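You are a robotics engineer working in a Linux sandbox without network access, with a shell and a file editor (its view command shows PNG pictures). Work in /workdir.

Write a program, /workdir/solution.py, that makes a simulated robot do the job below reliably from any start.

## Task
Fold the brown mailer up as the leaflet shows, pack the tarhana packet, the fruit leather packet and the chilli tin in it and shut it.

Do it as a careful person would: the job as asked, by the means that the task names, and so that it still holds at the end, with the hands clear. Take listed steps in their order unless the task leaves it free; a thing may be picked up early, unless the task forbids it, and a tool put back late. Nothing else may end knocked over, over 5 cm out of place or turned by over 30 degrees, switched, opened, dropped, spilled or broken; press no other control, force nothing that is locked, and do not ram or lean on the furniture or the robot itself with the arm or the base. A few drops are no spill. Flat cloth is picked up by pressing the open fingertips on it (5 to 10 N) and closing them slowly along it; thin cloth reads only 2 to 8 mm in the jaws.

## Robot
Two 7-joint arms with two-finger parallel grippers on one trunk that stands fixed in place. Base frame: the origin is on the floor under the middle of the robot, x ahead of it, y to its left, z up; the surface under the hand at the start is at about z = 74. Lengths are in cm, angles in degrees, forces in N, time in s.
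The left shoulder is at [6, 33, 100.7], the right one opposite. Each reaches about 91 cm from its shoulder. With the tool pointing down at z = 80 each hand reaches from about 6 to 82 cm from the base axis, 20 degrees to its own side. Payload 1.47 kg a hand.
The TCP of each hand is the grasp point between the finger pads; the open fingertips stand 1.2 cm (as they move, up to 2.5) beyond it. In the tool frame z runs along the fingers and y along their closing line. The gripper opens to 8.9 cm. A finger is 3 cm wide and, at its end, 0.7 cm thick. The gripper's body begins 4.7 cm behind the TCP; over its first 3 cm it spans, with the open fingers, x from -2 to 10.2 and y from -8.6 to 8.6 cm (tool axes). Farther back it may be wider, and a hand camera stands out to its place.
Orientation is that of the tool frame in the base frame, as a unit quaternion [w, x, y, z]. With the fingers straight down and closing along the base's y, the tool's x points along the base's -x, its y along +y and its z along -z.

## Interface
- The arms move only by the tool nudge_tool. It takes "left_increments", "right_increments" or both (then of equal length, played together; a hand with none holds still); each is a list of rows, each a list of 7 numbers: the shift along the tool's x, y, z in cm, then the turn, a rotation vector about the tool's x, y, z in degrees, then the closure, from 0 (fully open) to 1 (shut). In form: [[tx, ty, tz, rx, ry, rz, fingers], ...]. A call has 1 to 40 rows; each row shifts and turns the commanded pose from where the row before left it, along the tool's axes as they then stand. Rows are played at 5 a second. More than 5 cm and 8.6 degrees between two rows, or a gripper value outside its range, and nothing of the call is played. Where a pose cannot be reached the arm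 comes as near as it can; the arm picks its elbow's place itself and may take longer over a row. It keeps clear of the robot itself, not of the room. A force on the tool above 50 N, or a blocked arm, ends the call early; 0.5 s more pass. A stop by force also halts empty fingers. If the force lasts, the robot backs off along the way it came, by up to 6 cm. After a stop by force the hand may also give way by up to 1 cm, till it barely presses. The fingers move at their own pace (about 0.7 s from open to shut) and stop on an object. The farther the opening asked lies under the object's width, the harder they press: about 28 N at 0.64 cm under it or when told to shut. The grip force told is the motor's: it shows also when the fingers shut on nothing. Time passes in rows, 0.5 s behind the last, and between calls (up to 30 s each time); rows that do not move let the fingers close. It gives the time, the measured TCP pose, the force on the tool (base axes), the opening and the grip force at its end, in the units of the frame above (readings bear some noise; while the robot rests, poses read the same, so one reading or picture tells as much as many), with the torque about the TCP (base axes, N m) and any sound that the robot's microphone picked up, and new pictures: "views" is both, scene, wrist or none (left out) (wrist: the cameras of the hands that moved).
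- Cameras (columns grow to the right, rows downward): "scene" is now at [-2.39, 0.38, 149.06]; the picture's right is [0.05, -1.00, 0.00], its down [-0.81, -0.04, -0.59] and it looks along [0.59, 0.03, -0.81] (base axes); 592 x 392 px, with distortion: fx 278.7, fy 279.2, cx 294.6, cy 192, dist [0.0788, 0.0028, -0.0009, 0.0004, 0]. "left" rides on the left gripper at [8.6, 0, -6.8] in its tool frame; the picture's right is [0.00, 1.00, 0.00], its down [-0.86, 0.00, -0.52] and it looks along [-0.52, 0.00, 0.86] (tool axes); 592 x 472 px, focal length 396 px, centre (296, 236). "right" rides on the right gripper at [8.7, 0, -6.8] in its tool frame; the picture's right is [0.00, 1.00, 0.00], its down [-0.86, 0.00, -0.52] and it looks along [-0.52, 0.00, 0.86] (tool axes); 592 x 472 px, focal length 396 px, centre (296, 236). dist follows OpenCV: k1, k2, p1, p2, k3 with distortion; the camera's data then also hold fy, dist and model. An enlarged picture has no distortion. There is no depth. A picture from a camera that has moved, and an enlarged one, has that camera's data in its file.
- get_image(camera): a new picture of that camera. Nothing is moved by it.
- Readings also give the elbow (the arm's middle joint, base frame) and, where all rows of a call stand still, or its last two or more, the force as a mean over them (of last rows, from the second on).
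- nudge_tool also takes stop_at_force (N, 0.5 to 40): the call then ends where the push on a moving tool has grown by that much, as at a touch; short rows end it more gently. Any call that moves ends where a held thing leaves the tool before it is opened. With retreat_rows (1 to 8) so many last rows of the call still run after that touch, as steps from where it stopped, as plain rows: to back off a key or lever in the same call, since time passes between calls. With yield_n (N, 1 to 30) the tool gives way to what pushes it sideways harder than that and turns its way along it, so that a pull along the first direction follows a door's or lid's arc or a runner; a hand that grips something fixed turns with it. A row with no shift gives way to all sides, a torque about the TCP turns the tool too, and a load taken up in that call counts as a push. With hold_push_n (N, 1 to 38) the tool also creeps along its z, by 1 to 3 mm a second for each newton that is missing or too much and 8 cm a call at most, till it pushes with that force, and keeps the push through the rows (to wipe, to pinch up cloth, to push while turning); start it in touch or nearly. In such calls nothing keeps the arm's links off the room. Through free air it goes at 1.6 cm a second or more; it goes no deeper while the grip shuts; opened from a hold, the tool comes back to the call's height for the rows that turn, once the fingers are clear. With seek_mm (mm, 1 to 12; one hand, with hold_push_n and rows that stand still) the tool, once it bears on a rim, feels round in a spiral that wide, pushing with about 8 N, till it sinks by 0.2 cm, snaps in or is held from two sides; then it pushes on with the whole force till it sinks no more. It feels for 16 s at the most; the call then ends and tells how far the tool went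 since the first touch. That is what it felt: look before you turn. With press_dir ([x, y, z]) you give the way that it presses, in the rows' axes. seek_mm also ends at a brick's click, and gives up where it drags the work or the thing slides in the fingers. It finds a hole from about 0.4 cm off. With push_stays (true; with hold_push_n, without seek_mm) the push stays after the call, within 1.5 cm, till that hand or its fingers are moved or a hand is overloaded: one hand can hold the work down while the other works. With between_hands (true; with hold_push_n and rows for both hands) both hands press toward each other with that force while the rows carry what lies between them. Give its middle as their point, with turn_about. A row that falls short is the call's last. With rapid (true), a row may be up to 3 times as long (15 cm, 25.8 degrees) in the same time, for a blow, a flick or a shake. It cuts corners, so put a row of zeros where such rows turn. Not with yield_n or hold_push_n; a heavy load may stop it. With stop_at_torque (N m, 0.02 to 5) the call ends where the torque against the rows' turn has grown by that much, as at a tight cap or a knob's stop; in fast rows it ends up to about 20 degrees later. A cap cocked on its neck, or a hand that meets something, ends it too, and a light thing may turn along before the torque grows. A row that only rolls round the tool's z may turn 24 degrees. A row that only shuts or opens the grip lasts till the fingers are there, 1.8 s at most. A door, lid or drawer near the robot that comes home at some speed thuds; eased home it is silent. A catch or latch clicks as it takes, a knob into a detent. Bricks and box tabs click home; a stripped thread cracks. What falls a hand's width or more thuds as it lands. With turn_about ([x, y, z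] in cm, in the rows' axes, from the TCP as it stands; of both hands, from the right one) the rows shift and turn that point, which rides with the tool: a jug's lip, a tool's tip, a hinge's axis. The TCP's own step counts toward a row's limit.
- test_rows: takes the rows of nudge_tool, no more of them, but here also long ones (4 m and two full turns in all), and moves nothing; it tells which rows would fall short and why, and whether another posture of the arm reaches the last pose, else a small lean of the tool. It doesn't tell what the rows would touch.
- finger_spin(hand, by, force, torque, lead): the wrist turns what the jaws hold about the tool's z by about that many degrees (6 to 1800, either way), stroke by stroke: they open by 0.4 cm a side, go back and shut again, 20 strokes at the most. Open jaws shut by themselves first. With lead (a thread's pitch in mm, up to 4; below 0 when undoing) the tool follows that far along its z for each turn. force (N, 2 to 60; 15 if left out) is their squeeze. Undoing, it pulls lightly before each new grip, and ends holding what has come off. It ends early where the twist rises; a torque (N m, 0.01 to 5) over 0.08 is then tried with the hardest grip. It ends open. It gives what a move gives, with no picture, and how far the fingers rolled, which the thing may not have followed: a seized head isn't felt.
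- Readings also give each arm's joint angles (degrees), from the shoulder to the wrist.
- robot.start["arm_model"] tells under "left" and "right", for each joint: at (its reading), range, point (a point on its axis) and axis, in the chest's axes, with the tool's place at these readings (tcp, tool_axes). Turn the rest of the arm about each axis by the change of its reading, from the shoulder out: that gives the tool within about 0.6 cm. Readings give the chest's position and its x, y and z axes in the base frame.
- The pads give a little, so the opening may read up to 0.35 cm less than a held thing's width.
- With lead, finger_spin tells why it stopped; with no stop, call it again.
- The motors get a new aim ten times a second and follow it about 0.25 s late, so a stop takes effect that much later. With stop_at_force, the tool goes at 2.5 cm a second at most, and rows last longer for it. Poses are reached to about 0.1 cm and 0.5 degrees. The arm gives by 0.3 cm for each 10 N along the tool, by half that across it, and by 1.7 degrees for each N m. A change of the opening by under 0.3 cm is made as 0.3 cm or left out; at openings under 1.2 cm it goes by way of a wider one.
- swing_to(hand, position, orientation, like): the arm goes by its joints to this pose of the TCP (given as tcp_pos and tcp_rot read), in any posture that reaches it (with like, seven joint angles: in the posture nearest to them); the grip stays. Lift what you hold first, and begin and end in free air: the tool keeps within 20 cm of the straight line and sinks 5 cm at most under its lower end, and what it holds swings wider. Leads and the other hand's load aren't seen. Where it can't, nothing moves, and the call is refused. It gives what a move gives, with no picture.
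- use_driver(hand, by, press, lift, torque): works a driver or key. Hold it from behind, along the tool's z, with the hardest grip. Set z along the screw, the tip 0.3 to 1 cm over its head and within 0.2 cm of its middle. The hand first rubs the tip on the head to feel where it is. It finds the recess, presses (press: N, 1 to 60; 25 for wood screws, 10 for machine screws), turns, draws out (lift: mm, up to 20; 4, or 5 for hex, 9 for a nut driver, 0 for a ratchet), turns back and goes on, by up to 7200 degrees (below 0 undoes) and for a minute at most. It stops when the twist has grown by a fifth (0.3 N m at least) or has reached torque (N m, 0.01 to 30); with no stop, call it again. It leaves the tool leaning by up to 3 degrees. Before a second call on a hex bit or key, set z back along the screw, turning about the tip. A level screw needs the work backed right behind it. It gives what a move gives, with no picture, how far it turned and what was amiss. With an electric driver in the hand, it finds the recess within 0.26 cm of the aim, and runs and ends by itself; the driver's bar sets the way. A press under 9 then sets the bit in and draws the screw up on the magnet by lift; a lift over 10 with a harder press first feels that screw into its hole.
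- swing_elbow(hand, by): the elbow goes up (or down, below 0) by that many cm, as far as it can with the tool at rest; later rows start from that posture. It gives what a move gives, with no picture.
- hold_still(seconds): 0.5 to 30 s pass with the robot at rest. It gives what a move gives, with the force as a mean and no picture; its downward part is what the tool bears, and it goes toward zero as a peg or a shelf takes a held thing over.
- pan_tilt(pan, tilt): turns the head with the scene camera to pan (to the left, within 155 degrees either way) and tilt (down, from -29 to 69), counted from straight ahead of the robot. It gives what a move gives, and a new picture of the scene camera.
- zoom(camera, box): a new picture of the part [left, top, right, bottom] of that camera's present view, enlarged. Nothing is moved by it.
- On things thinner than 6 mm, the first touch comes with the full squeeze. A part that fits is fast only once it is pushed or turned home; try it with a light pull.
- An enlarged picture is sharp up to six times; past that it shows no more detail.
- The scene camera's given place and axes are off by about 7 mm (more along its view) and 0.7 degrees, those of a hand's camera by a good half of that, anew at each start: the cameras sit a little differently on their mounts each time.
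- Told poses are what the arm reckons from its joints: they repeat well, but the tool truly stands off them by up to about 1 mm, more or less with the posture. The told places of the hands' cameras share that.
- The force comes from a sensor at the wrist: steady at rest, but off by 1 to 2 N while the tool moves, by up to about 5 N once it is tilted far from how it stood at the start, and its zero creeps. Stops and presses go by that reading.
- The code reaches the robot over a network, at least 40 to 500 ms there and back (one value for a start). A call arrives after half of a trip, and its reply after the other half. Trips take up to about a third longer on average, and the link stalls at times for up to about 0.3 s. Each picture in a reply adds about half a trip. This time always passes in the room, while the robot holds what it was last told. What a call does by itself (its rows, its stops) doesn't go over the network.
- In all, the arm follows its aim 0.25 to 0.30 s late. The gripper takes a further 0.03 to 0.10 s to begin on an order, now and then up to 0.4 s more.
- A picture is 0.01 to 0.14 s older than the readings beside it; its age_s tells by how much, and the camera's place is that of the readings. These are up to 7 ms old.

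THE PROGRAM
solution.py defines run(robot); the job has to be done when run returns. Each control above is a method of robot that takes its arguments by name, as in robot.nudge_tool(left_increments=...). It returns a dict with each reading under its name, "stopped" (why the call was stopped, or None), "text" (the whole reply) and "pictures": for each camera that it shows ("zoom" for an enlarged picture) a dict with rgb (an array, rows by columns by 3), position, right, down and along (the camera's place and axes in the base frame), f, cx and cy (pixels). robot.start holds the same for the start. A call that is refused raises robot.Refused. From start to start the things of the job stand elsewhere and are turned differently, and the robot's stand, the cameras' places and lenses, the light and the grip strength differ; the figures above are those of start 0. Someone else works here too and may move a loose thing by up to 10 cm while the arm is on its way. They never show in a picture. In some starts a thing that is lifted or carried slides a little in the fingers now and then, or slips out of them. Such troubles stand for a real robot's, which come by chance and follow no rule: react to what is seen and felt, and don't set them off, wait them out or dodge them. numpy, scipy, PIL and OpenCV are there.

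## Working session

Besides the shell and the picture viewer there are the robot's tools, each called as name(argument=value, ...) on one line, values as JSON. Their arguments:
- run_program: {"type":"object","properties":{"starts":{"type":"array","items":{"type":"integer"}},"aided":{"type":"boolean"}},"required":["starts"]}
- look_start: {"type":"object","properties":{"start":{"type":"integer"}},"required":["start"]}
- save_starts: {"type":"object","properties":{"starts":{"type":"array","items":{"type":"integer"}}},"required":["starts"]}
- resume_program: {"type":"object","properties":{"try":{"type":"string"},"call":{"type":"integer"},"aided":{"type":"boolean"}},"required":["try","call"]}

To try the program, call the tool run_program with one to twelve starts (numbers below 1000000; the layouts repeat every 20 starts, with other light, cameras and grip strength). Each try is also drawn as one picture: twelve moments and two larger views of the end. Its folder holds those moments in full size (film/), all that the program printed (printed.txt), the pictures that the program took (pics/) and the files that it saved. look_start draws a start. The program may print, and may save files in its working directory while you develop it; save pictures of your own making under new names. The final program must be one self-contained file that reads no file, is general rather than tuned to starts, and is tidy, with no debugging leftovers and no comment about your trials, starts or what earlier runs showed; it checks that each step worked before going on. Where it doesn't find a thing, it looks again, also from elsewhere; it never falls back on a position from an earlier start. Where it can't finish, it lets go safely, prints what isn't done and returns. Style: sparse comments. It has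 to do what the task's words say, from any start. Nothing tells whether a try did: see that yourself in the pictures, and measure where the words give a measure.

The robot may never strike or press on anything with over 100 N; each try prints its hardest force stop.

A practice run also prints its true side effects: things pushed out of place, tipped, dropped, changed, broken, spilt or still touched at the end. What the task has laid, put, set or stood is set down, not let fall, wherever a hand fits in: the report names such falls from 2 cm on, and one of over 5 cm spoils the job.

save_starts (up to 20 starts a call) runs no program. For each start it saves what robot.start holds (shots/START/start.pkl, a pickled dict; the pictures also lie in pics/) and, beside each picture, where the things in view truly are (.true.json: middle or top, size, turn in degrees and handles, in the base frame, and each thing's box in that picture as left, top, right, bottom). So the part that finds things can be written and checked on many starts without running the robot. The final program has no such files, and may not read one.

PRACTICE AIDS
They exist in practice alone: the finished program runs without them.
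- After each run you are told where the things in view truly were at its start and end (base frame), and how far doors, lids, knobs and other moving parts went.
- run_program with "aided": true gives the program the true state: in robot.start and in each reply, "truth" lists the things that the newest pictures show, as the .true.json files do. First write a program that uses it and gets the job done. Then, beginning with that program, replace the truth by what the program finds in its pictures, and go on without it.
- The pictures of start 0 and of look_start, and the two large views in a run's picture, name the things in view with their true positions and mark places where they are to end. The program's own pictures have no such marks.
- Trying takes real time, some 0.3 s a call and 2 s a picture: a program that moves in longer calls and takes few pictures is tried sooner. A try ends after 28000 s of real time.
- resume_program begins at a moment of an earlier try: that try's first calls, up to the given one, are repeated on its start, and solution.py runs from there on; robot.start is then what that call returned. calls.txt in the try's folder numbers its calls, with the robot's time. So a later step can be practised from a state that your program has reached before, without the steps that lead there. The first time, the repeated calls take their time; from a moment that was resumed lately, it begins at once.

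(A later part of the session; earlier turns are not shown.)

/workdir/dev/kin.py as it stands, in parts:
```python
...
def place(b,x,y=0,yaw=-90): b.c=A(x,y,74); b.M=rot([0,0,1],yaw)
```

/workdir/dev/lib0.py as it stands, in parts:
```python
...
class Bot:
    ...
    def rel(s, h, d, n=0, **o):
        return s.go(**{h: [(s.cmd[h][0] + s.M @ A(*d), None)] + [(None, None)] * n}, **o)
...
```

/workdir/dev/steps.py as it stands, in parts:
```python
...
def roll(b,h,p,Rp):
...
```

View /workdir/runs/043_start17/film.png

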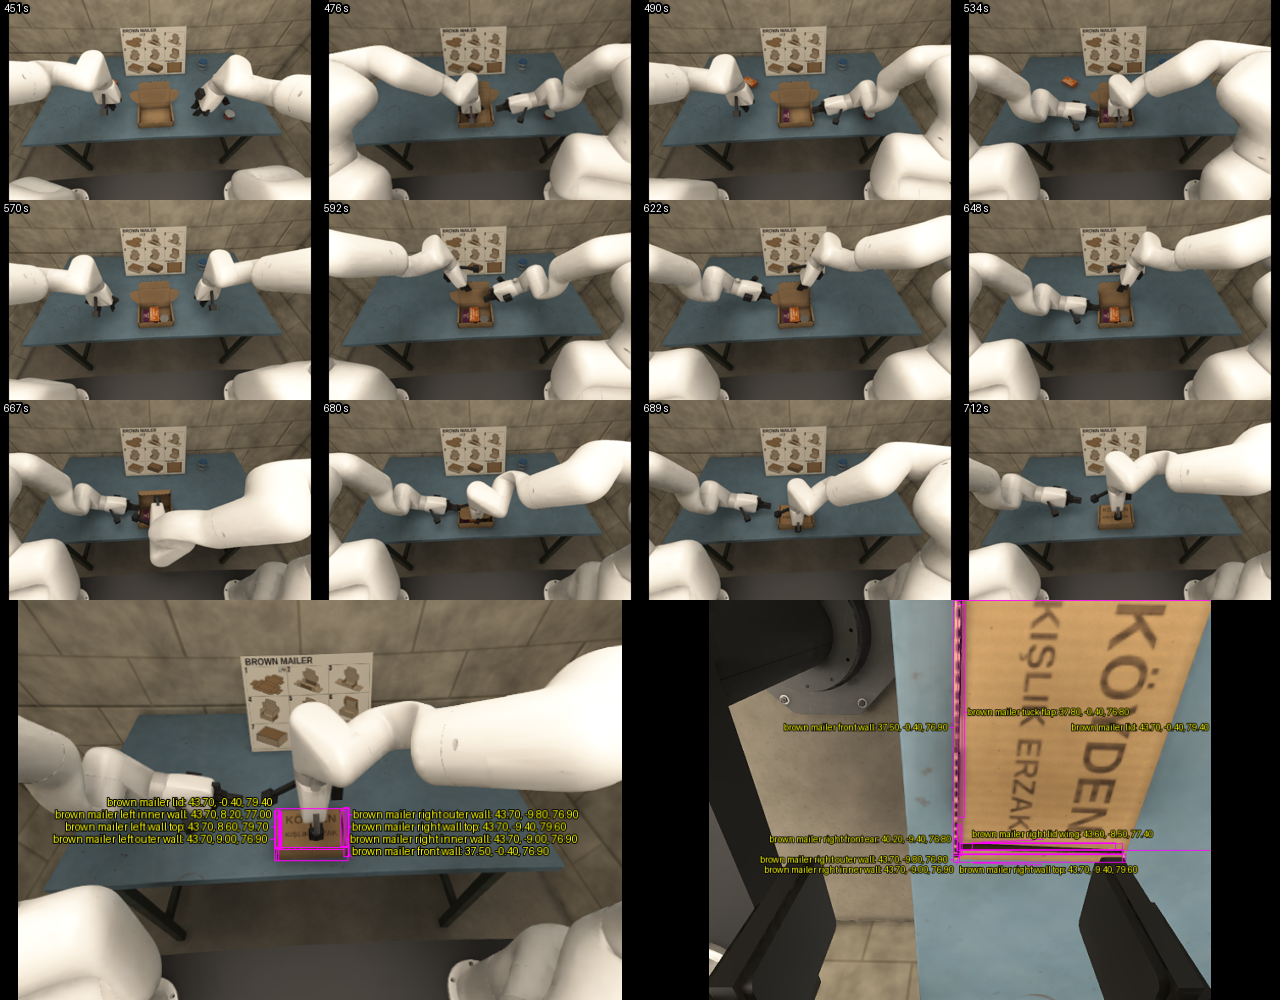

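```bash
cd /workdir && python3 - <<'EOF'
from PIL import Image, ImageDraw
import pickle, numpy as np
W=Image.new('RGB',(4*480,5*230))
for n in range(20):
    s=pickle.load(open('shots/%d/start.pkl'%n,'rb')); c=s['pictures']['scene']
    i=Image.fromarray(c['rgb']).crop((20,40,572,305)).resize((480,230),Image.LANCZOS); ImageDraw.Draw(i).text((3,3),str(n),fill=(255,255,0)); W.paste(i,(n%4*480,n//4*230))
    if n<2: print({k:(v if k!='rgb' else v.shape) for k,v in c.items()}, s['head pan, tilt'])
W.save('v/a.png')
EOF
cat top.py
```

```text
{'position': array([ -2.39,   0.38, 149.06]), 'right': array([ 0.0481, -0.9988,  0.    ]), 'down': array([-0.8059, -0.0388, -0.5907]), 'along': array([ 0.5901,  0.0284, -0.8069]), 'f': 278.7, 'cx': 294.6, 'cy': 192.0, 'fy': 279.2, 'dist': array([ 0.0788,  0.0028, -0.0009,  0.0004,  0.    ]), 'model': 'radial', 'age_s': 0.029, 'rgb': (392, 592, 3)} [2.8, 53.8]
{'position': array([ -2.38,  -0.99, 149.11]), 'right': array([-0.1259, -0.992 ,  0.    ]), 'down': array([-0.7949,  0.1009, -0.5983]), 'along': array([ 0.5935, -0.0753, -0.8013]), 'f': 215.1, 'cx': 294.6, 'cy': 192.0, 'fy': 215.5, 'dist': array([ 0.0788,  0.0028, -0.0009,  0.0004,  0.    ]), 'model': 'radial', 'age_s': 0.138, 'rgb': (392, 592, 3)} [-7.2, 53.3]
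import pickle,numpy as np,cv2,sys
def proj(c,P):
    d=P-c['position']; z=d@c['along']; x=(d@c['right'])/z; y=(d@c['down'])/z
    if 'dist' in c:
        k1,k2,p1,p2,k3=c['dist']; r=x*x+y*y; f=1+k1*r+k2*r*r+k3*r**3
        x,y=x*f+2*p1*x*y+p2*(r+2*x*x),y*f+p1*(r+2*y*y)+2*p2*x*y
    return c['cx']+c['f']*x,c['cy']+c.get('fy',c['f'])*y
outs=[]
for s in range(20):
    c=pickle.load(open(f'shots/{s}/start.pkl','rb'))['pictures']['scene']
    k=2.2; X,Y=np.meshgrid(np.arange(115,10,-1/k),np.arange(90,-90,-1/k),indexing='ij')
    x,y=proj(c,np.dstack([X,Y,X*0+74]))
    im=cv2.remap(c['rgb'],x.astype('f4'),y.astype('f4'),cv2.INTER_LINEAR)
    for g in (20,40,60,80,100): im[int((115-g)*k),::3]=(0,255,0)
    for g in (-60,-30,0,30,60): im[::3,int((90-g)*k)]=(0,255,0)
    cv2.putText(im,str(s),(3,15),0,.6,(255,0,0),2); outs.append(im)
cv2.imwrite('v/a.png',np.vstack([np.hstack(outs[i:i+4]) for i in range(0,20,4)])[...,::-1])
```

View /workdir/v/a.png

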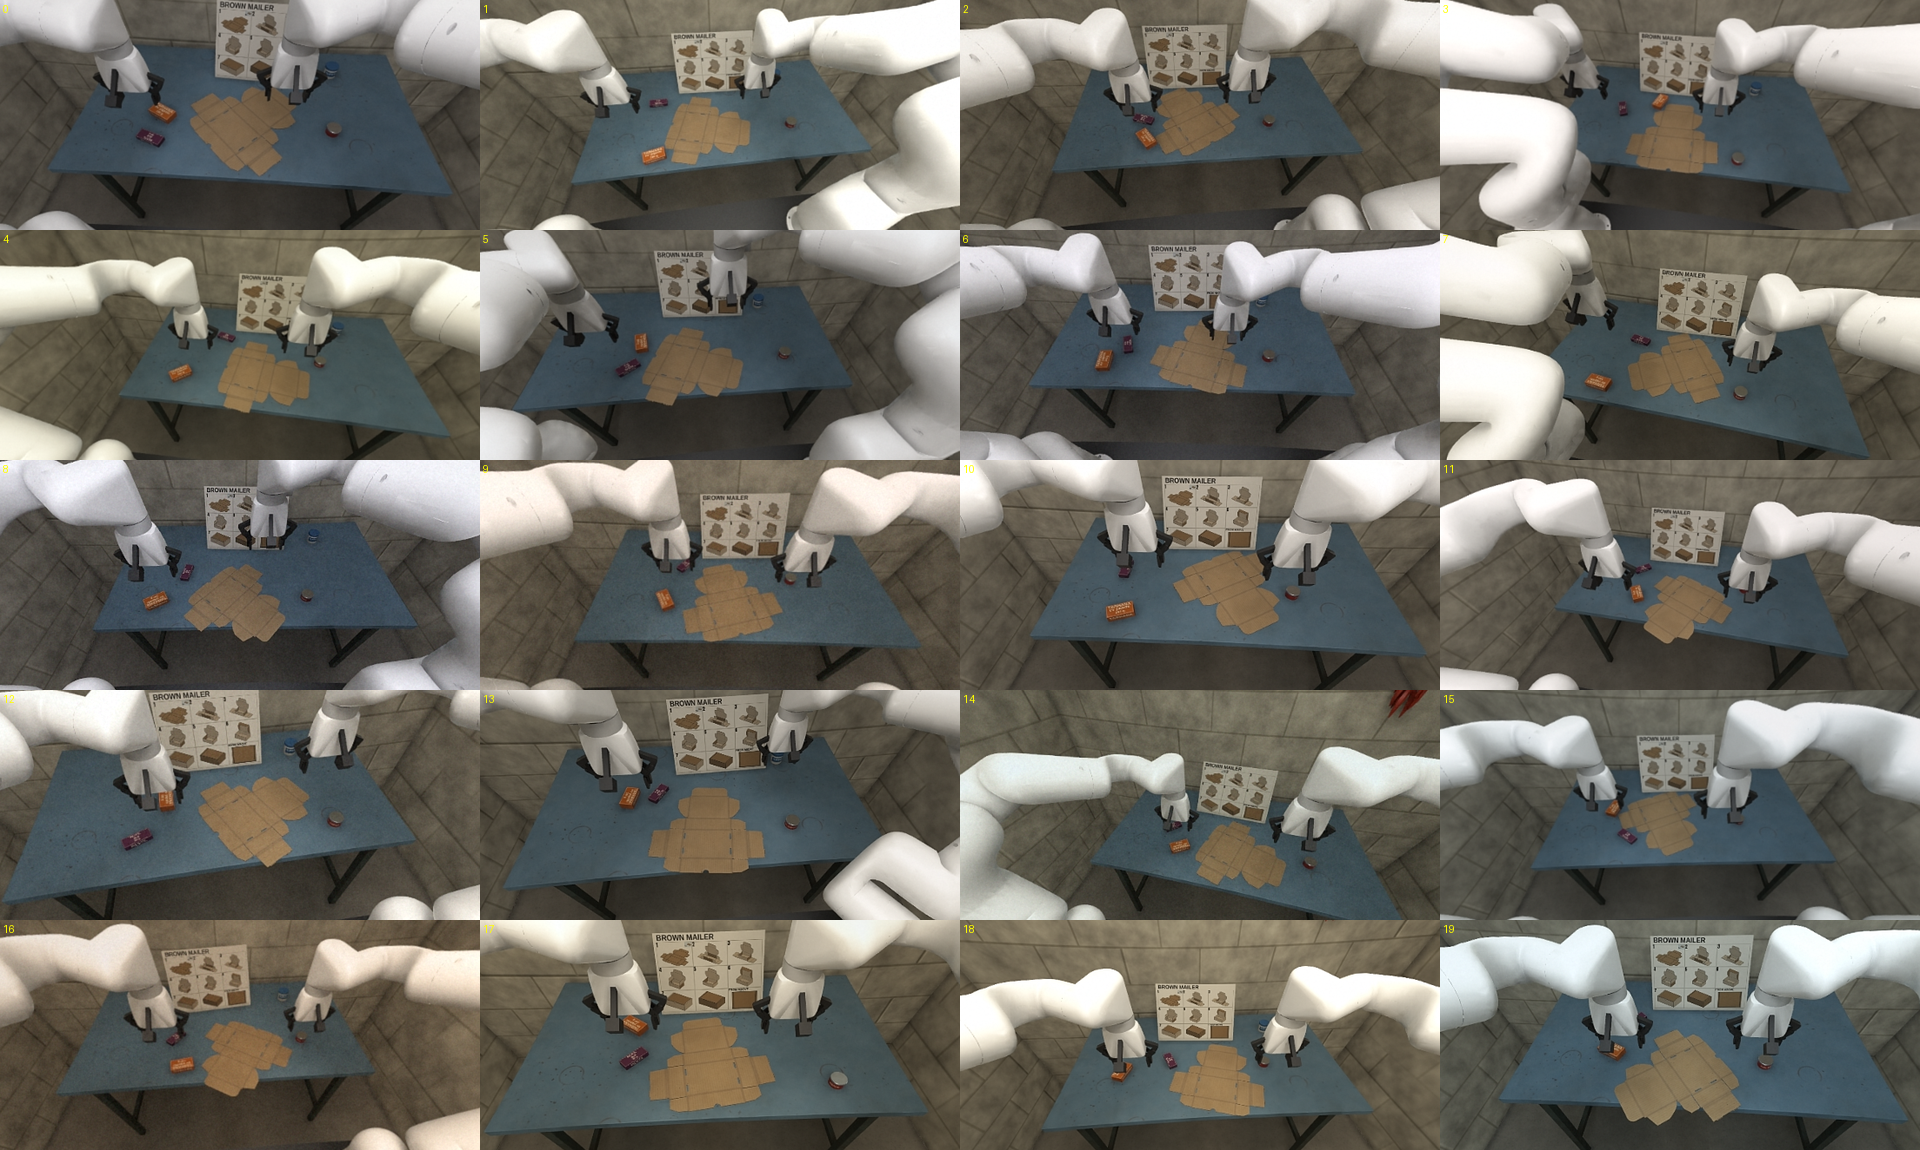

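```bash
cd /workdir && cat > dev/lay.py <<'EOF'
import pickle,json,glob,numpy as np,cv2
def proj(c,P):
    d=P-c['position']; z=d@c['along']; x=(d@c['right'])/z; y=(d@c['down'])/z
    if 'dist' in c:
        k1,k2,p1,p2,k3=c['dist']; r=x*x+y*y; f=1+k1*r+k2*r*r+k3*r**3
        x,y=x*f+2*p1*x*y+p2*(r+2*x*x),y*f+p1*(r+2*y*y)+2*p2*x*y
    return c['cx']+c['f']*x,c['cy']+c.get('fy',c['f'])*y
L={}
for n in range(20):
    s=pickle.load(open(f'/workdir/shots/{n}/start.pkl','rb')); c=s['pictures']['scene']; T={}
    for f in glob.glob(f'/workdir/shots/{n}/pics/*.true.json'):
        for t in json.load(open(f))['things']: T[t['name']]=t
    X,Y=np.meshgrid(np.arange(10,130,.5),np.arange(-100,100,.5),indexing='ij'); x,y=proj(c,np.dstack([X,Y,X*0+74]))
    im=cv2.remap(c['rgb'],x.astype('f4'),y.astype('f4'),cv2.INTER_LINEAR).astype(float)+4
    m=(np.log(im[...,0]/im[...,2])<-.17)&(im.sum(2)>90)
    r=np.where(m.sum(1)>100)[0]; xe=X[r[0],0]; k=np.where(m[r[0]+4:r[0]+30].sum(0)>12)[0]
    L[n]=dict(T=T,xe=xe,y0=Y[0,k[0]],y1=Y[0,k[-1]])
    if __name__=='__main__':
        f=lambda k:'(%3.0f,%3.0f,%4.0f)'%(*T[k]['centre'][:2],T[k]['yaw']) if k in T else '      -       '
        print('%2d xe %4.1f y %4.0f %3.0f'%(n,xe,L[n]['y0'],L[n]['y1']),'M',f('brown mailer'),'T',f('tarhana packet'),'L',f('fruit leather packet'),'C',f('chilli tin'),'leaf',f('mailer leaflet'),[k for k in T if 'mailer' not in k and 'packet' not in k and 'tin' not in k], 'J3',s['left_joint angles'][2],s['right_joint angles'][2],'z %.0f %.0f'%(s['left_tcp_pos'][2],s['right_tcp_pos'][2]), s['chest position'][2], s['head pan, tilt'])
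EOF
python3 dev/lay.py
```

```text
 0 xe 32.0 y  -64  66 M ( 53,  5,-136) T ( 58, 33,-119) L ( 47, 35,  70) C ( 54,-32,  66) leaf       -        [] J3 -23.0 3.5 z 100 102 100.66 [2.8, 53.8]
 1 xe 34.5 y  -74  54 M ( 56,  5, 165) T ( 40, 23, -77) L ( 74, 23,  92) C ( 51,-44, -65) leaf       -        [] J3 -51.5 -6.0 z 102 99 100.7 [-7.2, 53.3]
 2 xe 38.5 y  -72  54 M ( 56, -6, -62) T ( 50, 19,-145) L ( 62, 21,-110) C ( 56,-40, 143) leaf       -        [] J3 -13.2 -48.6 z 102 106 100.7 [-4.6, 53.1]
 3 xe 32.5 y  -62  54 M ( 44, 10, -91) T ( 72, 21, -19) L ( 65, 41,  21) C ( 41,-19, 109) leaf       -        [] J3 67.5 5.4 z 99 100 100.68 [7.1, 53.0]
 4 xe 37.5 y  -68  58 M ( 57,  5, 171) T ( 52, 37, -52) L ( 80, 20,  71) C ( 67,-29,-154) leaf       -        [] J3 -66.8 -10.6 z 100 105 100.7 [8.4, 49.2]
 5 xe 37.0 y  -58  72 M ( 55, 12, 161) T ( 66, 29,-170) L ( 53, 33, 127) C ( 55,-36,-146) leaf       -        [] J3 53.1 22.5 z 100 108 100.71 [-4.8, 53.3]
 6 xe 36.0 y  -58  69 M ( 50,  2,-106) T ( 50, 43,   4) L ( 60, 35,-165) C ( 54,-29, -11) leaf       -        [] J3 -24.3 3.6 z 98 98 100.71 [2.1, 55.0]
 7 xe 36.0 y  -52  63 M ( 66,  9,  30) T ( 45, 45,  83) L ( 75, 36,  79) C ( 53,-14,-124) leaf       -        [] J3 62.9 13.3 z 105 98 100.71 [12.7, 48.5]
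 8 xe 36.0 y  -71  56 M ( 55,  6, 138) T ( 51, 37, 120) L ( 68, 26, -11) C ( 52,-30,-174) leaf       -        [] J3 -46.0 22.1 z 106 107 100.71 [-1.2, 52.8]
 9 xe 31.0 y  -72  54 M ( 46, -6, -75) T ( 51, 24,  28) L ( 74, 17, 143) C ( 64,-34,  50) leaf       -        [] J3 -19.7 -46.2 z 104 103 100.7 [0.3, 52.6]
10 xe 37.0 y  -70  60 M ( 69, -7, 120) T ( 48, 32, -71) L ( 71, 35, 178) C ( 60,-33,  -8) leaf       -        [] J3 -14.0 -48.1 z 107 104 100.68 [2.2, 50.5]
11 xe 48.0 y  -56  74 M ( 67, 10,  65) T ( 63, 38,-151) L ( 84, 41, 130) C ( 77,-17, 127) leaf       -        [] J3 -45.3 5.3 z 107 103 100.69 [11.3, 46.0]
12 xe 37.0 y  -68  58 M ( 56,-13,-153) T ( 70, 14,-177) L ( 53, 24, -66) C ( 50,-46,-147) leaf       -        [] J3 2.2 -56.9 z 101 104 100.71 [-10.1, 52.3]
13 xe 30.5 y  -61  64 M ( 43,  0, -96) T ( 67, 31, 168) L ( 69, 19, 148) C ( 49,-33,-129) leaf       -        [] J3 -14.2 85.5 z 108 99 100.69 [-4.5, 54.7]
14 xe 38.0 y  -62  64 M ( 60,  1, 161) T ( 55, 25, 122) L ( 69, 33, -47) C ( 60,-38,  49) leaf       -        [] J3 -59.2 -48.4 z 99 106 100.71 [13.0, 43.4]
15 xe 36.5 y  -69  60 M ( 70,  8, 113) T ( 71, 32, 161) L ( 52, 22,  52) C ( 61,-34,-119) leaf       -        [] J3 -66.1 -25.7 z 101 108 100.7 [-2.0, 50.0]Traceback (most recent call last):
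  File "/workdir/dev/lay.py", line 16, in <module>
    r=np.where(m.sum(1)>100)[0]; xe=X[r[0],0]; k=np.where(m[r[0]+4:r[0]+30].sum(0)>12)[0]
                                      ~^^^
IndexError: index 0 is out of bounds for axis 0 with size 0
```

```bash
cd /workdir && python3 - <<'EOF'
s=open('dev/lay.py').read()
s=s.replace("m=(np.log(im[...,0]/im[...,2])<-.17)&(im.sum(2)>90)","q=np.log(im[...,0]/im[...,2]); qt=np.percentile(q[80:110,100:300],25); m=(q<qt+.25)&(im.sum(2)>90)")
s=s.replace("if __name__=='__main__':","if __name__=='__main__' and n>15:")
open('dev/lay.py','w').write(s)
EOF
python3 dev/lay.py; cat > /tmp/c.py <<'EOF'
import sys; sys.path.insert(0,'/workdir/dev')
from lay import *
np.set_printoptions(precision=2,suppress=True,linewidth=200)
for n in range(20):
    s=pickle.load(open(f'/workdir/shots/{n}/start.pkl','rb')); c=s['pictures']['scene']; T=L[n]['T']
    def col(p,r):
        P=np.array(p,float)+np.random.uniform(-1,1,(200,3))*[r,r,0]; x,y=proj(c,P); v=np.median(c['rgb'][np.clip(y.round().astype(int),0,391),np.clip(x.round().astype(int),0,591)],0)+2.
        return np.log([v[0]/v[1],v[2]/v[1],v[1]])
    t=col((L[n]['xe']+8,-50 if n not in(7,) else -40,74),4); o='%2d tab %s'%(n,t)
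    o+=' card %s'%(col(T['brown mailer']['centre'],4)-t)+' floor %s'%(col((L[n]['xe']-7,0,74),2)-t)
    for k in ('tarhana packet','fruit leather packet','chilli tin'):
        if k in T: o+=' %s %s'%(k[0],col((*T[k]['centre'][:2],T[k]['foot_top_z'][1]),1.5)-t)
    print(o)
EOF
python3 /tmp/c.py
```

```text
16 xe 42.0 y  -62  66 M ( 63,-12,  59) T ( 51, 18,  99) L ( 69, 23, 139) C ( 64,-38, -82) leaf       -        [] J3 -14.4 -71.9 z 104 97 100.69 [-4.7, 51.1]
17 xe 31.5 y  -65  64 M ( 48, -0, -83) T ( 73, 29,  54) L ( 57, 27, -46) C ( 44,-41,-164) leaf       -        [] J3 -14.2 -48.6 z 106 104 100.7 [-3.0, 51.1]
18 xe 35.5 y  -74  56 M ( 52,-13,-105) T ( 63, 31, -21) L ( 69,  8,  23) C ( 65,-39, 152) leaf       -        [] J3 -14.1 -45.8 z 103 103 100.71 [-4.5, 45.1]
19 xe 36.0 y  -68  62 M ( 53,  0,  34) T ( 60, 32,-116) L ( 78, 26, -45) C ( 57,-26, -65) leaf       -        [] J3 -15.3 -51.6 z 101 100 100.7 [3.0, 50.4]
 0 tab [-0.2   0.13  4.31] card [ 0.4  -0.42  0.33] floor [ 0.28 -0.24 -0.42] t [ 0.67 -0.62  0.11] f [ 0.52 -0.01 -0.29] c [ 0.26 -0.21  0.02]
 1 tab [-0.21  0.06  4.61] card [ 0.41 -0.4   0.24] floor [ 0.28 -0.24 -0.51] t [ 0.74 -0.54  0.02] f [ 0.35 -0.04 -0.42] c [ 0.32 -0.12 -0.22]
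 2 tab [-0.19  0.07  4.39] card [ 0.4  -0.41  0.22] floor [ 0.27 -0.25 -0.52] t [ 0.65 -0.6   0.14] f [ 0.46 -0.03 -0.46] c [ 0.26 -0.22 -0.09]
 3 tab [-0.18  0.09  4.34] card [ 0.39 -0.41  0.36] floor [ 0.28 -0.24 -0.45] t [ 0.56 -0.47  0.37] f [ 0.4   0.   -0.17] c [ 0.22 -0.2   0.1 ]
 4 tab [-0.2   0.01  4.49] card [ 0.41 -0.43  0.26] floor [ 0.29 -0.26 -0.48] t [ 0.52 -0.44  0.25] f [ 0.29  0.03 -0.2 ] c [ 0.24 -0.22 -0.05]
 5 tab [-0.21  0.1   4.22] card [ 0.41 -0.42  0.37] floor [ 0.28 -0.24 -0.39] t [ 0.58 -0.46  0.31] f [ 0.54  0.   -0.35] c [ 0.26 -0.24 -0.01]
 6 tab [-0.2   0.13  4.36] card [ 0.39 -0.41  0.32] floor [ 0.25 -0.25 -0.39] t [ 0.59 -0.52  0.18] f [ 0.47  0.02 -0.51] c [ 0.25 -0.22 -0.08]
 7 tab [-0.2   0.04  4.34] card [ 0.41 -0.4   0.3 ] floor [ 0.27 -0.23 -0.39] t [ 0.77 -0.33 -0.05] f [ 0.08  0.02 -0.08] c [ 0.03 -0.07 -0.03]
 8 tab [-0.22  0.16  4.33] card [ 0.41 -0.41  0.29] floor [ 0.28 -0.25 -0.5 ] t [ 0.64 -0.24 -0.01] f [ 0.04 -0.02 -0.04] c [ 0.23 -0.19 -0.05]
 9 tab [-0.17  0.06  4.44] card [ 0.4  -0.42  0.29] floor [ 0.27 -0.27 -0.47] t [ 0.65 -0.55  0.08] f [ 0.46 -0.02 -0.37] c [ 0.21 -0.16 -0.01]
10 tab [-0.19  0.09  4.47] card [ 0.41 -0.42  0.25] floor [ 0.26 -0.25 -0.48] t [ 0.69 -0.67 -0.02] f [ 0.71  0.15 -0.83] c [ 0.28 -0.21 -0.04]
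11 tab [-0.19  0.09  4.33] card [ 0.39 -0.41  0.37] floor [ 0.26 -0.23 -0.36] t [ 0.59 -0.52  0.27] f [ 0.53  0.01 -0.25] c [ 0.22 -0.13  0.55]
12 tab [-0.18  0.07  4.49] card [ 0.41 -0.41  0.31] floor [ 0.27 -0.22 -0.48] t [ 0.64 -0.59  0.08] f [ 0.55  0.04 -0.33] c [ 0.23 -0.18 -0.08]
13 tab [-0.18  0.06  4.34] card [ 0.4  -0.41  0.36] floor [ 0.26 -0.26 -0.41] t [ 0.78 -0.79 -0.12] f [ 0.51  0.07 -0.49] c [ 0.17 -0.17  0.  ]
14 tab [-0.22  0.06  4.38] card [ 0.4  -0.41  0.31] floor [ 0.28 -0.25 -0.41] t [ 0.57 -0.49  0.22] f [ 0.5   0.   -0.51] c [ 0.24 -0.19 -0.11]
15 tab [-0.26  0.14  4.41] card [ 0.42 -0.42  0.26] floor [ 0.28 -0.24 -0.47] t [ 0.58 -0.48  0.21] f [ 0.55  0.01 -0.16] c [ 0.24 -0.12 -0.14]
16 tab [-0.11  0.01  4.36] card [ 0.39 -0.44  0.33] floor [ 0.27 -0.27 -0.41] t [ 0.53 -0.47  0.35] f [ 0.39 -0.03 -0.37] c [ 0.23 -0.15 -0.08]
17 tab [-0.16  0.01  4.45] card [ 0.39 -0.43  0.36] floor [ 0.28 -0.25 -0.43] t [ 0.58 -0.5   0.23] f [ 0.45 -0.02 -0.12] c [ 0.16 -0.12  0.34]
18 tab [-0.18  0.03  4.57] card [ 0.39 -0.43  0.29] floor [ 0.28 -0.24 -0.5 ] t [ 0.25 -0.14 -0.39] f [ 0.53 -0.   -0.23] c [ 0.23 -0.22 -0.11]
19 tab [-0.27  0.12  4.49] card [ 0.39 -0.41  0.31] floor [ 0.27 -0.23 -0.5 ] t [ 0.21 -0.09 -0.24] f [ 0.22 -0.12  0.76] c [ 0.23 -0.18 -0.06]
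```

```bash
cd /workdir
grep -h "LINE\|NEWKEY" runs/0[23]*/printed.txt | cut -c1-230 | sort | uniq -c | sort -rn | head -12
python3 - <<'EOF'
import pickle,glob
v=pickle.load(open('/workdir/runs/020_start17/views.pkl','rb')); print(type(v),len(v))
x=v[0] if isinstance(v,list) else list(v.items())[0]
def sh(x,d=0):
    if isinstance(x,dict): return {k:sh(y) for k,y in list(x.items())[:14]}
    if isinstance(x,(list,tuple)): return [sh(y) for y in x[:4]]
    return getattr(x,'shape',x)
print(sh(x))
import json
for f in glob.glob('/workdir/runs/0[01]*/pics/*zoom*.json')[:2]: print(f,open(f).read()[:600])
EOF
```

```text
<class 'list'> 6
[{'position': (3,), 'right': (3,), 'down': (3,), 'along': (3,), 'f': 396.0, 'cx': 296.0, 'cy': 236.0, 'age_s': 0.019, 'rgb': (472, 592, 3)}, {'brown mailer': {'name': 'brown mailer', 'centre': [39.6, -0.3, 74.2], 'size': [18.6, 12.3, 0.3], 'yaw': -90.0, 'tilt': 0, 'foot_top_z': [74.0, 74.3]}, 'tarhana packet': {'name': 'tarhana packet', 'centre': [72.9, 29.4, 75.4], 'size': [9.5, 5.2, 2.8], 'yaw': 54.0, 'tilt': 0, 'foot_top_z': [74.0, 76.8]}, 'brown mailer inside': {'name': 'brown mailer inside', 'top': [40.0, -0.3, 74.3], 'size': [14.2, 9.6], 'yaw': -90.0}, 'fruit leather packet': {'name': 'fruit leather packet', 'centre': [57.0, 27.2, 75.0], 'size': [9.5, 4.0, 2.0], 'yaw': -46.0, 'tilt': 0, 'foot_top_z': [74.0, 76.0]}, 'chilli tin': {'name': 'chilli tin', 'centre': [43.9, -41.4, 75.5], 'size': [5.2, 5.2, 3.0], 'yaw': -164.0, 'tilt': 0, 'foot_top_z': [74.0, 77.0]}, 'brown mailer right back ear': {'name': 'brown mailer right back ear', 'centre': [48.3, -12.0, 74.2], 'handles': [[47.9, -14.2, 74.2]], 'moves': 'turns', 'axis': [-1.0, 0.0, 0.0], 'pivot': [48.5, -9.3, 74.2], 'now': 0.0, 'shut_open': [90.0, 0.0]}, 'brown mailer left back ear':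 {'name': 'brown mailer left back ear', 'centre': [48.4, 11.4, 74.2], 'handles': [[48.0, 13.7, 74.2]], 'moves': 'turns', 'axis': [1.0, 0.0, 0.0], 'pivot': [48.6, 8.7, 74.2], 'now': 0.0, 'shut_open': [90.0, 0.0]}, 'brown mailer left inner wall': {'name': 'brown mailer left inner wall', 'centre': [39.6, 18.0, 74.2], 'handles': [[39.6, 19.9, 74.2]], 'moves': 'turns', 'axis': [1.0, 0.0, 0.0], 'pivot': [39.6, 15.2, 74.2], 'now': 0.0, 'shut_open': [90.0, 0.0]}, 'brown mailer right inner wall': {'name': 'brown mailer right inner wall', 'centre': [39.6, -18.5, 74.2], 'handles': [[39.5, -20.4, 74.2]], 'moves': 'turns', 'axis': [-1.0, 0.0, 0.0], 'pivot': [39.6, -15.8, 74.1], 'now': 0.0, 'shut_open': [90.0, 0.0]}, 'brown mailer right wall top': {'name': 'brown mailer right wall top', 'centre': [39.6, -15.5, 74.1], 'moves': 'turns', 'axis': [-1.0, 0.0, 0.0], 'pivot': [39.6, -15.1, 74.2], 'now': -0.0, 'shut_open': [90.0, 0.0]}, 'brown mailer left wall top': {'name': 'brown mailer left wall top', 'centre': [39.6, 14.9, 74.2], 'moves': 'turns', 'axis': [1.0, 0.0, 0.0], 'pivot': [39.6, 14.6, 74.2], 'now': -0.0, 'shut_open': [90.0, 0.0]}, 'brown mailer right outer wall': {'name': 'brown mailer right outer wall', 'centre': [39.6, -12.4, 74.2], 'moves': 'turns', 'axis': [-1.0, 0.0, 0.0], 'pivot': [39.6, -9.6, 74.2], 'now': -0.0, 'shut_open': [90.0, 0.0]}, 'brown mailer left outer wall': {'name': 'brown mailer left outer wall', 'centre': [39.6, 11.8, 74.2], 'moves': 'turns', 'axis': [1.0, 0.0, 0.0], 'pivot': [39.6, 9.1, 74.2], 'now': 0.0, 'shut_open': [90.0, 0.0]}, 'brown mailer right lid wing': {'name': 'brown mailer right lid wing', 'centre': [57.4, -10.5, 74.2], 'handles': [[58.7, -12.3, 74.2]], 'moves': 'turns', 'axis': [-1.0, 0.0, 0.0], 'pivot': [57.1, -8.5, 74.2], 'now': 0.0, 'shut_open':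 [90.0, 0.0]}}]
/workdir/runs/005_start17/pics/066_zoom.json {"position": [-2.12, -0.43, 149.43], "right": [-0.052, -0.9986, 0.0], "down": [-0.7776, 0.0405, -0.6275], "along": [0.6266, -0.0326, -0.7786], "f": 1482.7, "cx": 343.1, "cy": 65.9, "age_s": 0.024}
/workdir/runs/005_start17/pics/031_zoom.json {"position": [-2.12, -0.43, 149.43], "right": [-0.052, -0.9986, 0.0], "down": [-0.7776, 0.0405, -0.6275], "along": [0.6266, -0.0326, -0.7786], "f": 1482.7, "cx": 343.1, "cy": 65.9, "age_s": 0.023}
```

```bash
cd /workdir && mkdir -p src && cat > src/a_geo.py <<'EOF'
"""Folds the roll-end mailer, packs it and shuts it."""
import cv2
import numpy as np
from scipy.optimize import least_squares
from scipy.spatial.transform import Rotation

TABLE = 74.0
CARD = 0.3
SIDE = {'left': -1, 'right': 1}
OTHER = {'left': 'right', 'right': 'left'}
X, Y, UP = np.eye(3)


class Stuck(Exception):
    pass


def vec(*values):
    return np.array(values, float)


def unit(v):
    return np.asarray(v, float) / np.linalg.norm(v)


def wrap(angle, period=360):
    return (angle + period / 2) % period - period / 2


def bearing(v):
    return np.degrees(np.arctan2(v[1], v[0]))


def rot(axis, angle):
    return cv2.Rodrigues(unit(axis) * np.radians(angle))[0]


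def turn_between(R, S):
    return np.degrees(Rotation.from_matrix(R.T @ S).as_rotvec())


def orient(z, x):
    z = unit(z)
    x = unit(x - z * (x @ z))
    return np.column_stack([x, np.cross(z, x), z])


def lean(angle, way, camera):
    """Fingers down, their tips leading by `angle` along the level direction `way`."""
    a = np.radians(angle)
    return orient(np.sin(a) * unit(way) - np.cos(a) * UP, camera)


def placed(pose):
    return rot(UP, pose[2]), vec(pose[0], pose[1], TABLE)


# The mailer's own frame: u to its right, v toward the lid, w up; a pose is (x, y, direction of u).
def whole(half):
    return half + [(-u, v) for u, v in half[::-1]]


def blank_panels():
    """name: (parent, middle of the hinge, way out from it, length, half width, outline)"""
    ear = [(9, 6.35), (14.75, 6.35), (14.75, 9.95), (12.3, 11.25), (9, 11.5)]
    panels = {
        'base': (None, (0, 0), (0, 1), 6.15, 9.32, whole([(9.32, -6.15), (9.32, 6.15)])),
        'front': ('base', (0, -6.15), (0, -1), 5.47, 9.0, whole([(0, -10.5), (1.1, -11.62), (9, -11.62), (9, -6.15)])),
        'back': ('base', (0, 6.15), (0, 1), 5.47, 9.0, whole([(9, 6.15), (9, 11.64)])),
        'lid': ('back', (0, 11.64), (0, 1), 11.97, 8.19, whole([(8.19, 11.64), (8.19, 23.61)])),
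        'flap': ('lid', (0, 23.61), (0, 1), 4.8, 8.0,
                 whole([(7.7, 23.61), (7.7, 26.45), (7.43, 27.45), (6.7, 28.18), (5.7, 28.45)])),
    }
    sided = {
        'front ear': ('front', (9, -8.95), 5.7, 2.6, [(u, -v) for u, v in ear]),
        'back ear': ('back', (9, 8.95), 5.7, 2.6, ear),
        'outer': ('base', (9.32, 0), 5.51, 6.1, [(9.32, -6.2), (14.83, -6.2), (14.83, 6.2), (9.32, 6.2)]),
        'top': ('outer', (14.83, 0), .69, 6.0, [(14.83, -6), (15.52, -6), (15.52, 6), (14.83, 6)]),
        'inner': ('top', (15.52, 0), 5.43, 5.85,
                  [(15.52, -6), (20.95, -5.7), (20.95, -4.35), (21.2, -4.3), (21.2, -2), (20.95, -1.95),
                   (20.95, 1.95), (21.2, 2), (21.2, 4.3), (20.95, 4.35), (20.95, 5.7), (15.52, 6)]),
        'wing': ('lid', (8.19, 17.6), 4.6, 5.7,
                 [(8.19, 11.7), (10, 12.7), (11, 14), (12.85, 16.9), (12.85, 21.5), (8.19, 23.1)]),
    }
    for hand, s in SIDE.items():
        for name, (parent, (u, v), length, half, outline) in sided.items():
            parent = hand + ' ' + parent if parent in sided else parent
            panels[hand + ' ' + name] = (parent, (s * u, v), (s, 0), length, half, [(s * a, b) for a, b in outline])
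    return panels


PANELS = blank_panels()


def folded(angles):
    """Rotation and shift that take each panel from the flat blank to its folded place."""
    moves = {None: (np.eye(3), np.zeros(3))}
    for name, (parent, at, way, *_) in PANELS.items():
        R, t = moves[parent]
        if angles.get(name):
            p = vec(*at, CARD / 2)
            S = rot((way[1], -way[0], 0), angles[name])
            R, t = R @ S, R @ (p - S @ p) + t
        moves[name] = R, t
    return moves


def panel(name, angles):
    """Middle of the hinge, way out from it, way along it, normal of the inner face."""
    R, t = folded(angles)[name]
    at, way = PANELS[name][1:3]
    return R @ vec(*at, CARD / 2) + t, R @ vec(*way, 0), R @ vec(abs(way[1]), abs(way[0]), 0), R @ UP


def rim(outline, spacing=.5):
    """Points round a flat outline, with their outward normals."""
    a = np.array(outline, float)
    b = np.roll(a, -1, 0)
    sign = np.sign((a[:, 0] * b[:, 1] - a[:, 1] * b[:, 0]).sum())
    points, normals = [], []
    for p, q in zip(a, b):
        n = int(np.linalg.norm(q - p) / spacing)
        for f in (np.arange(n) + .5) / max(n, 1):
            points.append([*(p + f * (q - p)), 0])
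            normals.append(sign * unit([q[1] - p[1], p[0] - q[0], 0]))
    return np.array(points), np.array(normals)
EOF
cat > src/b_see.py <<'EOF'


# Colours are log(R/G), log(B/G), counted from the table's, which takes out each camera's cast.
BROWN = vec(.40, -.42)


class View:
    """One picture, with the running estimate of how its camera sits on its mount."""

    def __init__(self, picture, camera, mounts):
        self.data, self.camera, self.mounts = picture, camera, mounts
        rgb = cv2.GaussianBlur(picture['rgb'].astype(np.float32), (0, 0), .8) + 2
        self.size = rgb.shape[:2]
        colour = np.log(rgb[..., [0, 2]] / rgb[..., 1:2])
        lit = (rgb[..., 1] > 35) & (rgb.max(2) < 252)
        blue = (colour[..., 1] - colour[..., 0])[lit]
        near = abs(blue - np.percentile(blue, 97)) < .15
        self.colour = colour - np.median(colour[lit][near], 0)
        self.light = np.log(rgb[..., 1] / np.median(rgb[..., 1][lit][near]))
        self.table = self.like((0, 0)) < .13
        self.brown = self.like(BROWN) < .13

    def like(self, colour):
        return np.linalg.norm(self.colour - colour, axis=2)

    def frame(self, mount=None):
        mount = self.mounts[self.camera] if mount is None else mount
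        R = np.column_stack([self.data[k] for k in ('right', 'down', 'along')])
        return self.data['position'] + R @ mount[:3], R @ cv2.Rodrigues(np.radians(mount[3:]))[0]

    def pixel(self, points, mount=None):
        eye, R = self.frame(mount)
        d = (points - eye) @ R
        z = np.maximum(d[..., 2], 1)
        x, y, c = d[..., 0] / z, d[..., 1] / z, self.data
        if c.get('dist') is not None:
            k1, k2, p1, p2, k3 = c['dist']
            r = x * x + y * y
            k = 1 + r * (k1 + r * (k2 + r * k3))
            x, y = x * k + 2 * p1 * x * y + p2 * (r + 2 * x * x), y * k + p1 * (r + 2 * y * y) + 2 * p2 * x * y
        return np.stack([c['cx'] + c['f'] * x, c['cy'] + c.get('fy', c['f']) * y], -1)

    def sample(self, image, pixels, outside=0):
        xy = pixels.astype(np.float32)
        return cv2.remap(image.astype(np.float32), xy[..., 0], xy[..., 1], cv2.INTER_LINEAR,
                         borderValue=(outside,) * 3)

    def scale(self, point):
        eye, R = self.frame()
        return self.data['f'] / ((point - eye) @ R[:, 2])

    def cover(self, faces):
        mask = np.zeros(self.size, np.uint8)
        for face in faces:
            cv2.fillPoly(mask, [np.clip(self.pixel(face) * 16, -1e6, 1e6).astype(np.int32)], 1, shift=4)
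        return mask

    def plan(self, image, height=0):
        """The image as it lies on the map of the table."""
        return self.sample(image, self.pixel(MAP + UP * height))


CELL = .5
MAP = np.dstack(np.meshgrid(np.arange(10, 125, CELL), np.arange(-90, 90, CELL), [TABLE], indexing='ij'))


def cell(points):
    index = np.rint((np.asarray(points)[..., :2] - MAP[0, 0, :2]) / CELL).astype(int)
    return np.clip(index[..., 0], 0, MAP.shape[0] - 1), np.clip(index[..., 1], 0, MAP.shape[1] - 1)


class Mailer:
    """Shape of the mailer; its state is the pose, then the angles of the folds named in `free`."""
    contrast = np.linalg.norm(BROWN)
    rims = {name: rim(p[5]) for name, p in PANELS.items()}

    def __init__(self, angles=None, free=()):
        self.angles, self.free = dict(angles or {}), list(free)

    def moves(self, state):
        M, c = placed(state)
        moves = folded({**self.angles, **dict(zip(self.free, state[3:]))})
        return {name: (M @ moves[name][0], M @ moves[name][1] + c) for name in PANELS}

    def faces(self, state):
        return [np.array([(u, v, w) for u, v in PANELS[name][5]]) @ R.T + t
                for name, (R, t) in self.moves(state).items() for w in (0, CARD)]

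    def edges(self, state, eye):
        """Points that may lie on the silhouette, with their tangents and outward ways."""
        out = []
        for name, (R, t) in self.moves(state).items():
            points, way = self.rims[name][0] @ R.T + t, self.rims[name][1] @ R.T
            sight = eye - points
            lift = CARD / 2 * (1 - np.sign((sight * way).sum(1)) * np.sign(sight @ R[:, 2]))
            out.append((points + lift[:, None] * R[:, 2], np.cross(way, R[:, 2]), way))
        return [np.vstack(part) for part in zip(*out)]

    def owns(self, colour):
        return np.linalg.norm(colour - BROWN, axis=-1) < .17


def find_edges(view, body, state, reach):
    """Where the body's silhouette truly meets the table in this view, within `reach` cm of its model."""
    points, along, out = body.edges(state, view.frame()[0])
    at = view.pixel(points)
    normal = (view.pixel(points + .05 * along) - at)[:, ::-1] * (1, -1)
    normal /= np.linalg.norm(normal, axis=1, keepdims=True) + 1e-9
    normal *= np.sign(((view.pixel(points + .05 * out) - at) * normal).sum(1))[:, None]
    scale = view.scale(points.mean(0))
    band = int(np.clip(.3 * scale, 3, 6))
    beyond = at[:, None] + normal[:, None] * vec(2.5, band + 2)[:, None]
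    index = np.flatnonzero(view.sample(view.cover(body.faces(state)), beyond, 1).max(1) < .1)
    if not len(index):
        return index, at[:0], at[:0], scale, 0
    at, normal, n = at[index], normal[index], int(reach * scale) + 2
    steps = np.arange(-n - band, n + band + 1.)
    colour = view.sample(view.colour, at[:, None] + normal[:, None] * steps[:, None], 9)
    apart = np.linalg.norm(colour, axis=2)
    level = np.minimum(apart / body.contrast, 1)

    def runs(values, start):
        return np.mean([values[:, band + k:band + k + 2 * n + 1] for k in range(start, start + band - 1)], 0)

    valid = (runs(apart, 2) < .14) & (runs(body.owns(colour), -band) > .6)
    fall = (runs(level, 1 - band) - runs(level, 1)) * valid
    best = np.argmax(fall - .15 * abs(steps[band:-band]) / n, 1)
    rows = np.arange(len(index))
    window = level[rows[:, None], best[:, None] + np.arange(2 * band + 1)]
    high, low = window[:, :2].mean(1), window[:, -2:].mean(1)
    share = (window - low[:, None]) / np.maximum(high - low, .1)[:, None]
    offset = best - n - band - .5 + share.sum(1)
    good = fall[rows, best] > .4
    return index[good], (at + normal * offset[:, None])[good], normal[good], scale, len(index)


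def fit(body, state, views, spread, reaches=(1.5, .7, .35), calibrate=False):
    """Fits the state (and the cameras' mounts) to the silhouette; also gives the share of it that was found."""
    start, size, mounts = np.array(state, float), len(state), views[0].mounts
    cameras = sorted({view.camera for view in views}) if calibrate else []
    x = np.concatenate([start] + [mounts[c] for c in cameras])
    prior = np.r_[start, np.zeros(6 * len(cameras))]
    sigma = np.concatenate([spread] + [np.repeat([.7, .7] if c == 'scene' else [.4, .4], 3) for c in cameras])

    def mount(x, camera):
        return x[size + 6 * cameras.index(camera):][:6] if calibrate else None

    def misses(x):
        return np.concatenate([
            ((view.pixel(body.edges(x[:size], view.frame()[0])[0][index], mount(x, view.camera)) - at)
             * normal).sum(1) / scale for view, (index, at, normal, scale, _) in zip(views, found)])

    for reach in reaches:
        found = [find_edges(view, body, x[:size], reach) for view in views]
        if sum(len(f[0]) for f in found) < 8:
            return start, 0.
        soft = reach / 5

        def residuals(x):
            d = misses(x) / soft
            return np.r_[np.sign(d) * np.sqrt(np.log1p(d * d)) * .4, (x - prior) / sigma]

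        x = x + least_squares(lambda d: residuals(x + d - 1), np.ones(len(x)), diff_step=1e-3, max_nfev=12).x - 1
        for camera in cameras:
            mounts[camera] = mount(x, camera)
    return x[:size], (abs(misses(x)) < .15 + 1 / found[0][3]).sum() / sum(f[4] for f in found)


def search_mailer(view, body, state, turns):
    """Slides the mailer's shadow over the map, at each of these turns, to where it covers most brown."""
    seen = view.plan(view.brown) - view.plan(view.table)
    eye, faces, best = view.frame()[0], body.faces(state), None
    centre = vec(*state[:2], TABLE)
    for turn in turns:
        mask = np.zeros((160, 160), np.uint8)
        for face in faces:
            p = (face - centre) @ rot(UP, turn).T + centre
            p = eye + (p - eye) * ((eye[2] - TABLE) / (eye[2] - p[:, 2:]))
            cv2.fillPoly(mask, [np.rint((p - centre)[:, 1::-1] / CELL + 80).astype(np.int32)], 1)
        pattern = 2. * mask - cv2.dilate(mask, np.ones((7, 7)))
        score = cv2.filter2D(seen, -1, pattern.astype(np.float32), anchor=(80, 80), borderType=cv2.BORDER_CONSTANT)
        at = np.unravel_index(score.argmax(), score.shape)
        if best is None or score[at] > best[0]:
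            best = score[at], MAP[at][:2], turn
    return np.r_[best[1], wrap(state[2] + best[2]), state[3:]]
EOF
cat > /tmp/t1.py <<'EOF'
import sys,time; sys.path.insert(0,'/workdir/dev')
from lay import L,pickle
exec(open('/workdir/src/a_geo.py').read()+open('/workdir/src/b_see.py').read())
np.set_printoptions(precision=2,suppress=True,linewidth=200)
for n in range(20):
    s=pickle.load(open(f'/workdir/shots/{n}/start.pkl','rb')); m={k:np.zeros(6) for k in ('scene','left','right')}
    t0=time.time(); v=View(s['pictures']['scene'],'scene',m); st=search_mailer(v,Mailer(),vec(55,0,0),range(0,360,4)); t1=time.time()
    x,q=fit(Mailer(),st,[v],[5,5,10],(2,1)); T=L[n]['T']['brown mailer']; tr=vec(*T['centre'][:2],T['yaw'])
    print(n,wrap(st-tr),wrap(x-tr),'%.2f'%q,'%.1f %.1f'%(t1-t0,time.time()-t1))
V=pickle.load(open('/workdir/runs/020_start17/views.pkl','rb'))
print([(v[0]['position'],v[0]['f']) for v in V])
EOF
python3 /tmp/t1.py
```

```text
0 [0.5 0.3 0. ] [ 0.49  0.27 -1.27] 0.89 0.4 0.0
1 [ 2.7 -0.3 -1. ] [ 2.7  -0.39 -0.48] 0.96 0.4 0.0
2 [ 1.2  0.3 -2. ] [ 1.33  0.42 -0.15] 0.83 0.3 0.0
3 [ 0.8 -0.5 -1. ] [ 0.5  -0.53  0.64] 0.71 0.4 0.0
4 [-0.4  0.6  1. ] [-0.3   0.54  1.26] 0.90 0.4 0.0
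5 [ 0.1  0.9 -1. ] [ 0.11  0.96 -0.53] 0.85 0.4 0.0
6 [-1.1  0.4  2. ] [-1.21  0.4   0.73] 0.67 0.4 0.1
7 [-2.  2. -2.] [-1.48  2.14  0.12] 0.93 0.4 0.1
8 [-0.5 -1.9 -2. ] [-1.13 -1.78 -0.14] 0.73 0.4 0.1
9 [-1.8  0.5 -1. ] [-1.71  0.54 -0.31] 0.93 0.4 0.0
10 [ 0.4 -0.4  0. ] [ 0.4  -0.62 -0.79] 0.80 0.4 0.1
11 [ 1.3 -0.3 -1. ] [ 1.46 -0.54 -0.21] 0.75 0.4 0.1
12 [-0.4 -0.2  1. ] [-0.37 -0.07 -0.22] 0.91 0.4 0.1
13 [-2.   0.5  0. ] [-2.14  0.36  0.76] 0.71 0.4 0.1
14 [ 1.1  0.8 -1. ] [1.01 0.82 0.04] 0.98 0.4 0.0
15 [ 0.   0.3 -1. ] [ 0.32  0.46 -0.71] 0.80 0.3 0.1
16 [0.5 1.8 1. ] [0.66 1.61 0.23] 0.75 0.4 0.0
17 [-0.2 -0.3 -1. ] [-0.32 -0.31 -0.11] 0.98 0.4 0.0
18 [-1.   0.1  1. ] [-0.93  0.44 -0.6 ] 0.97 0.4 0.0
19 [-0.8 -1.7  2. ] [-0.75 -1.94  0.3 ] 0.68 0.4 0.0
[(array([ 18.99, -11.08,  94.74]), 396.0), (array([ 27.15, -17.14,  94.74]), 396.0), (array([ 36.17, -11.09,  94.72]), 396.0), (array([ 47.17, -10.19,  94.75]), 396.0), (array([53.21, -4.16, 94.69]), 396.0), (array([19.1 , -0.1 , 94.78]), 396.0)]
```

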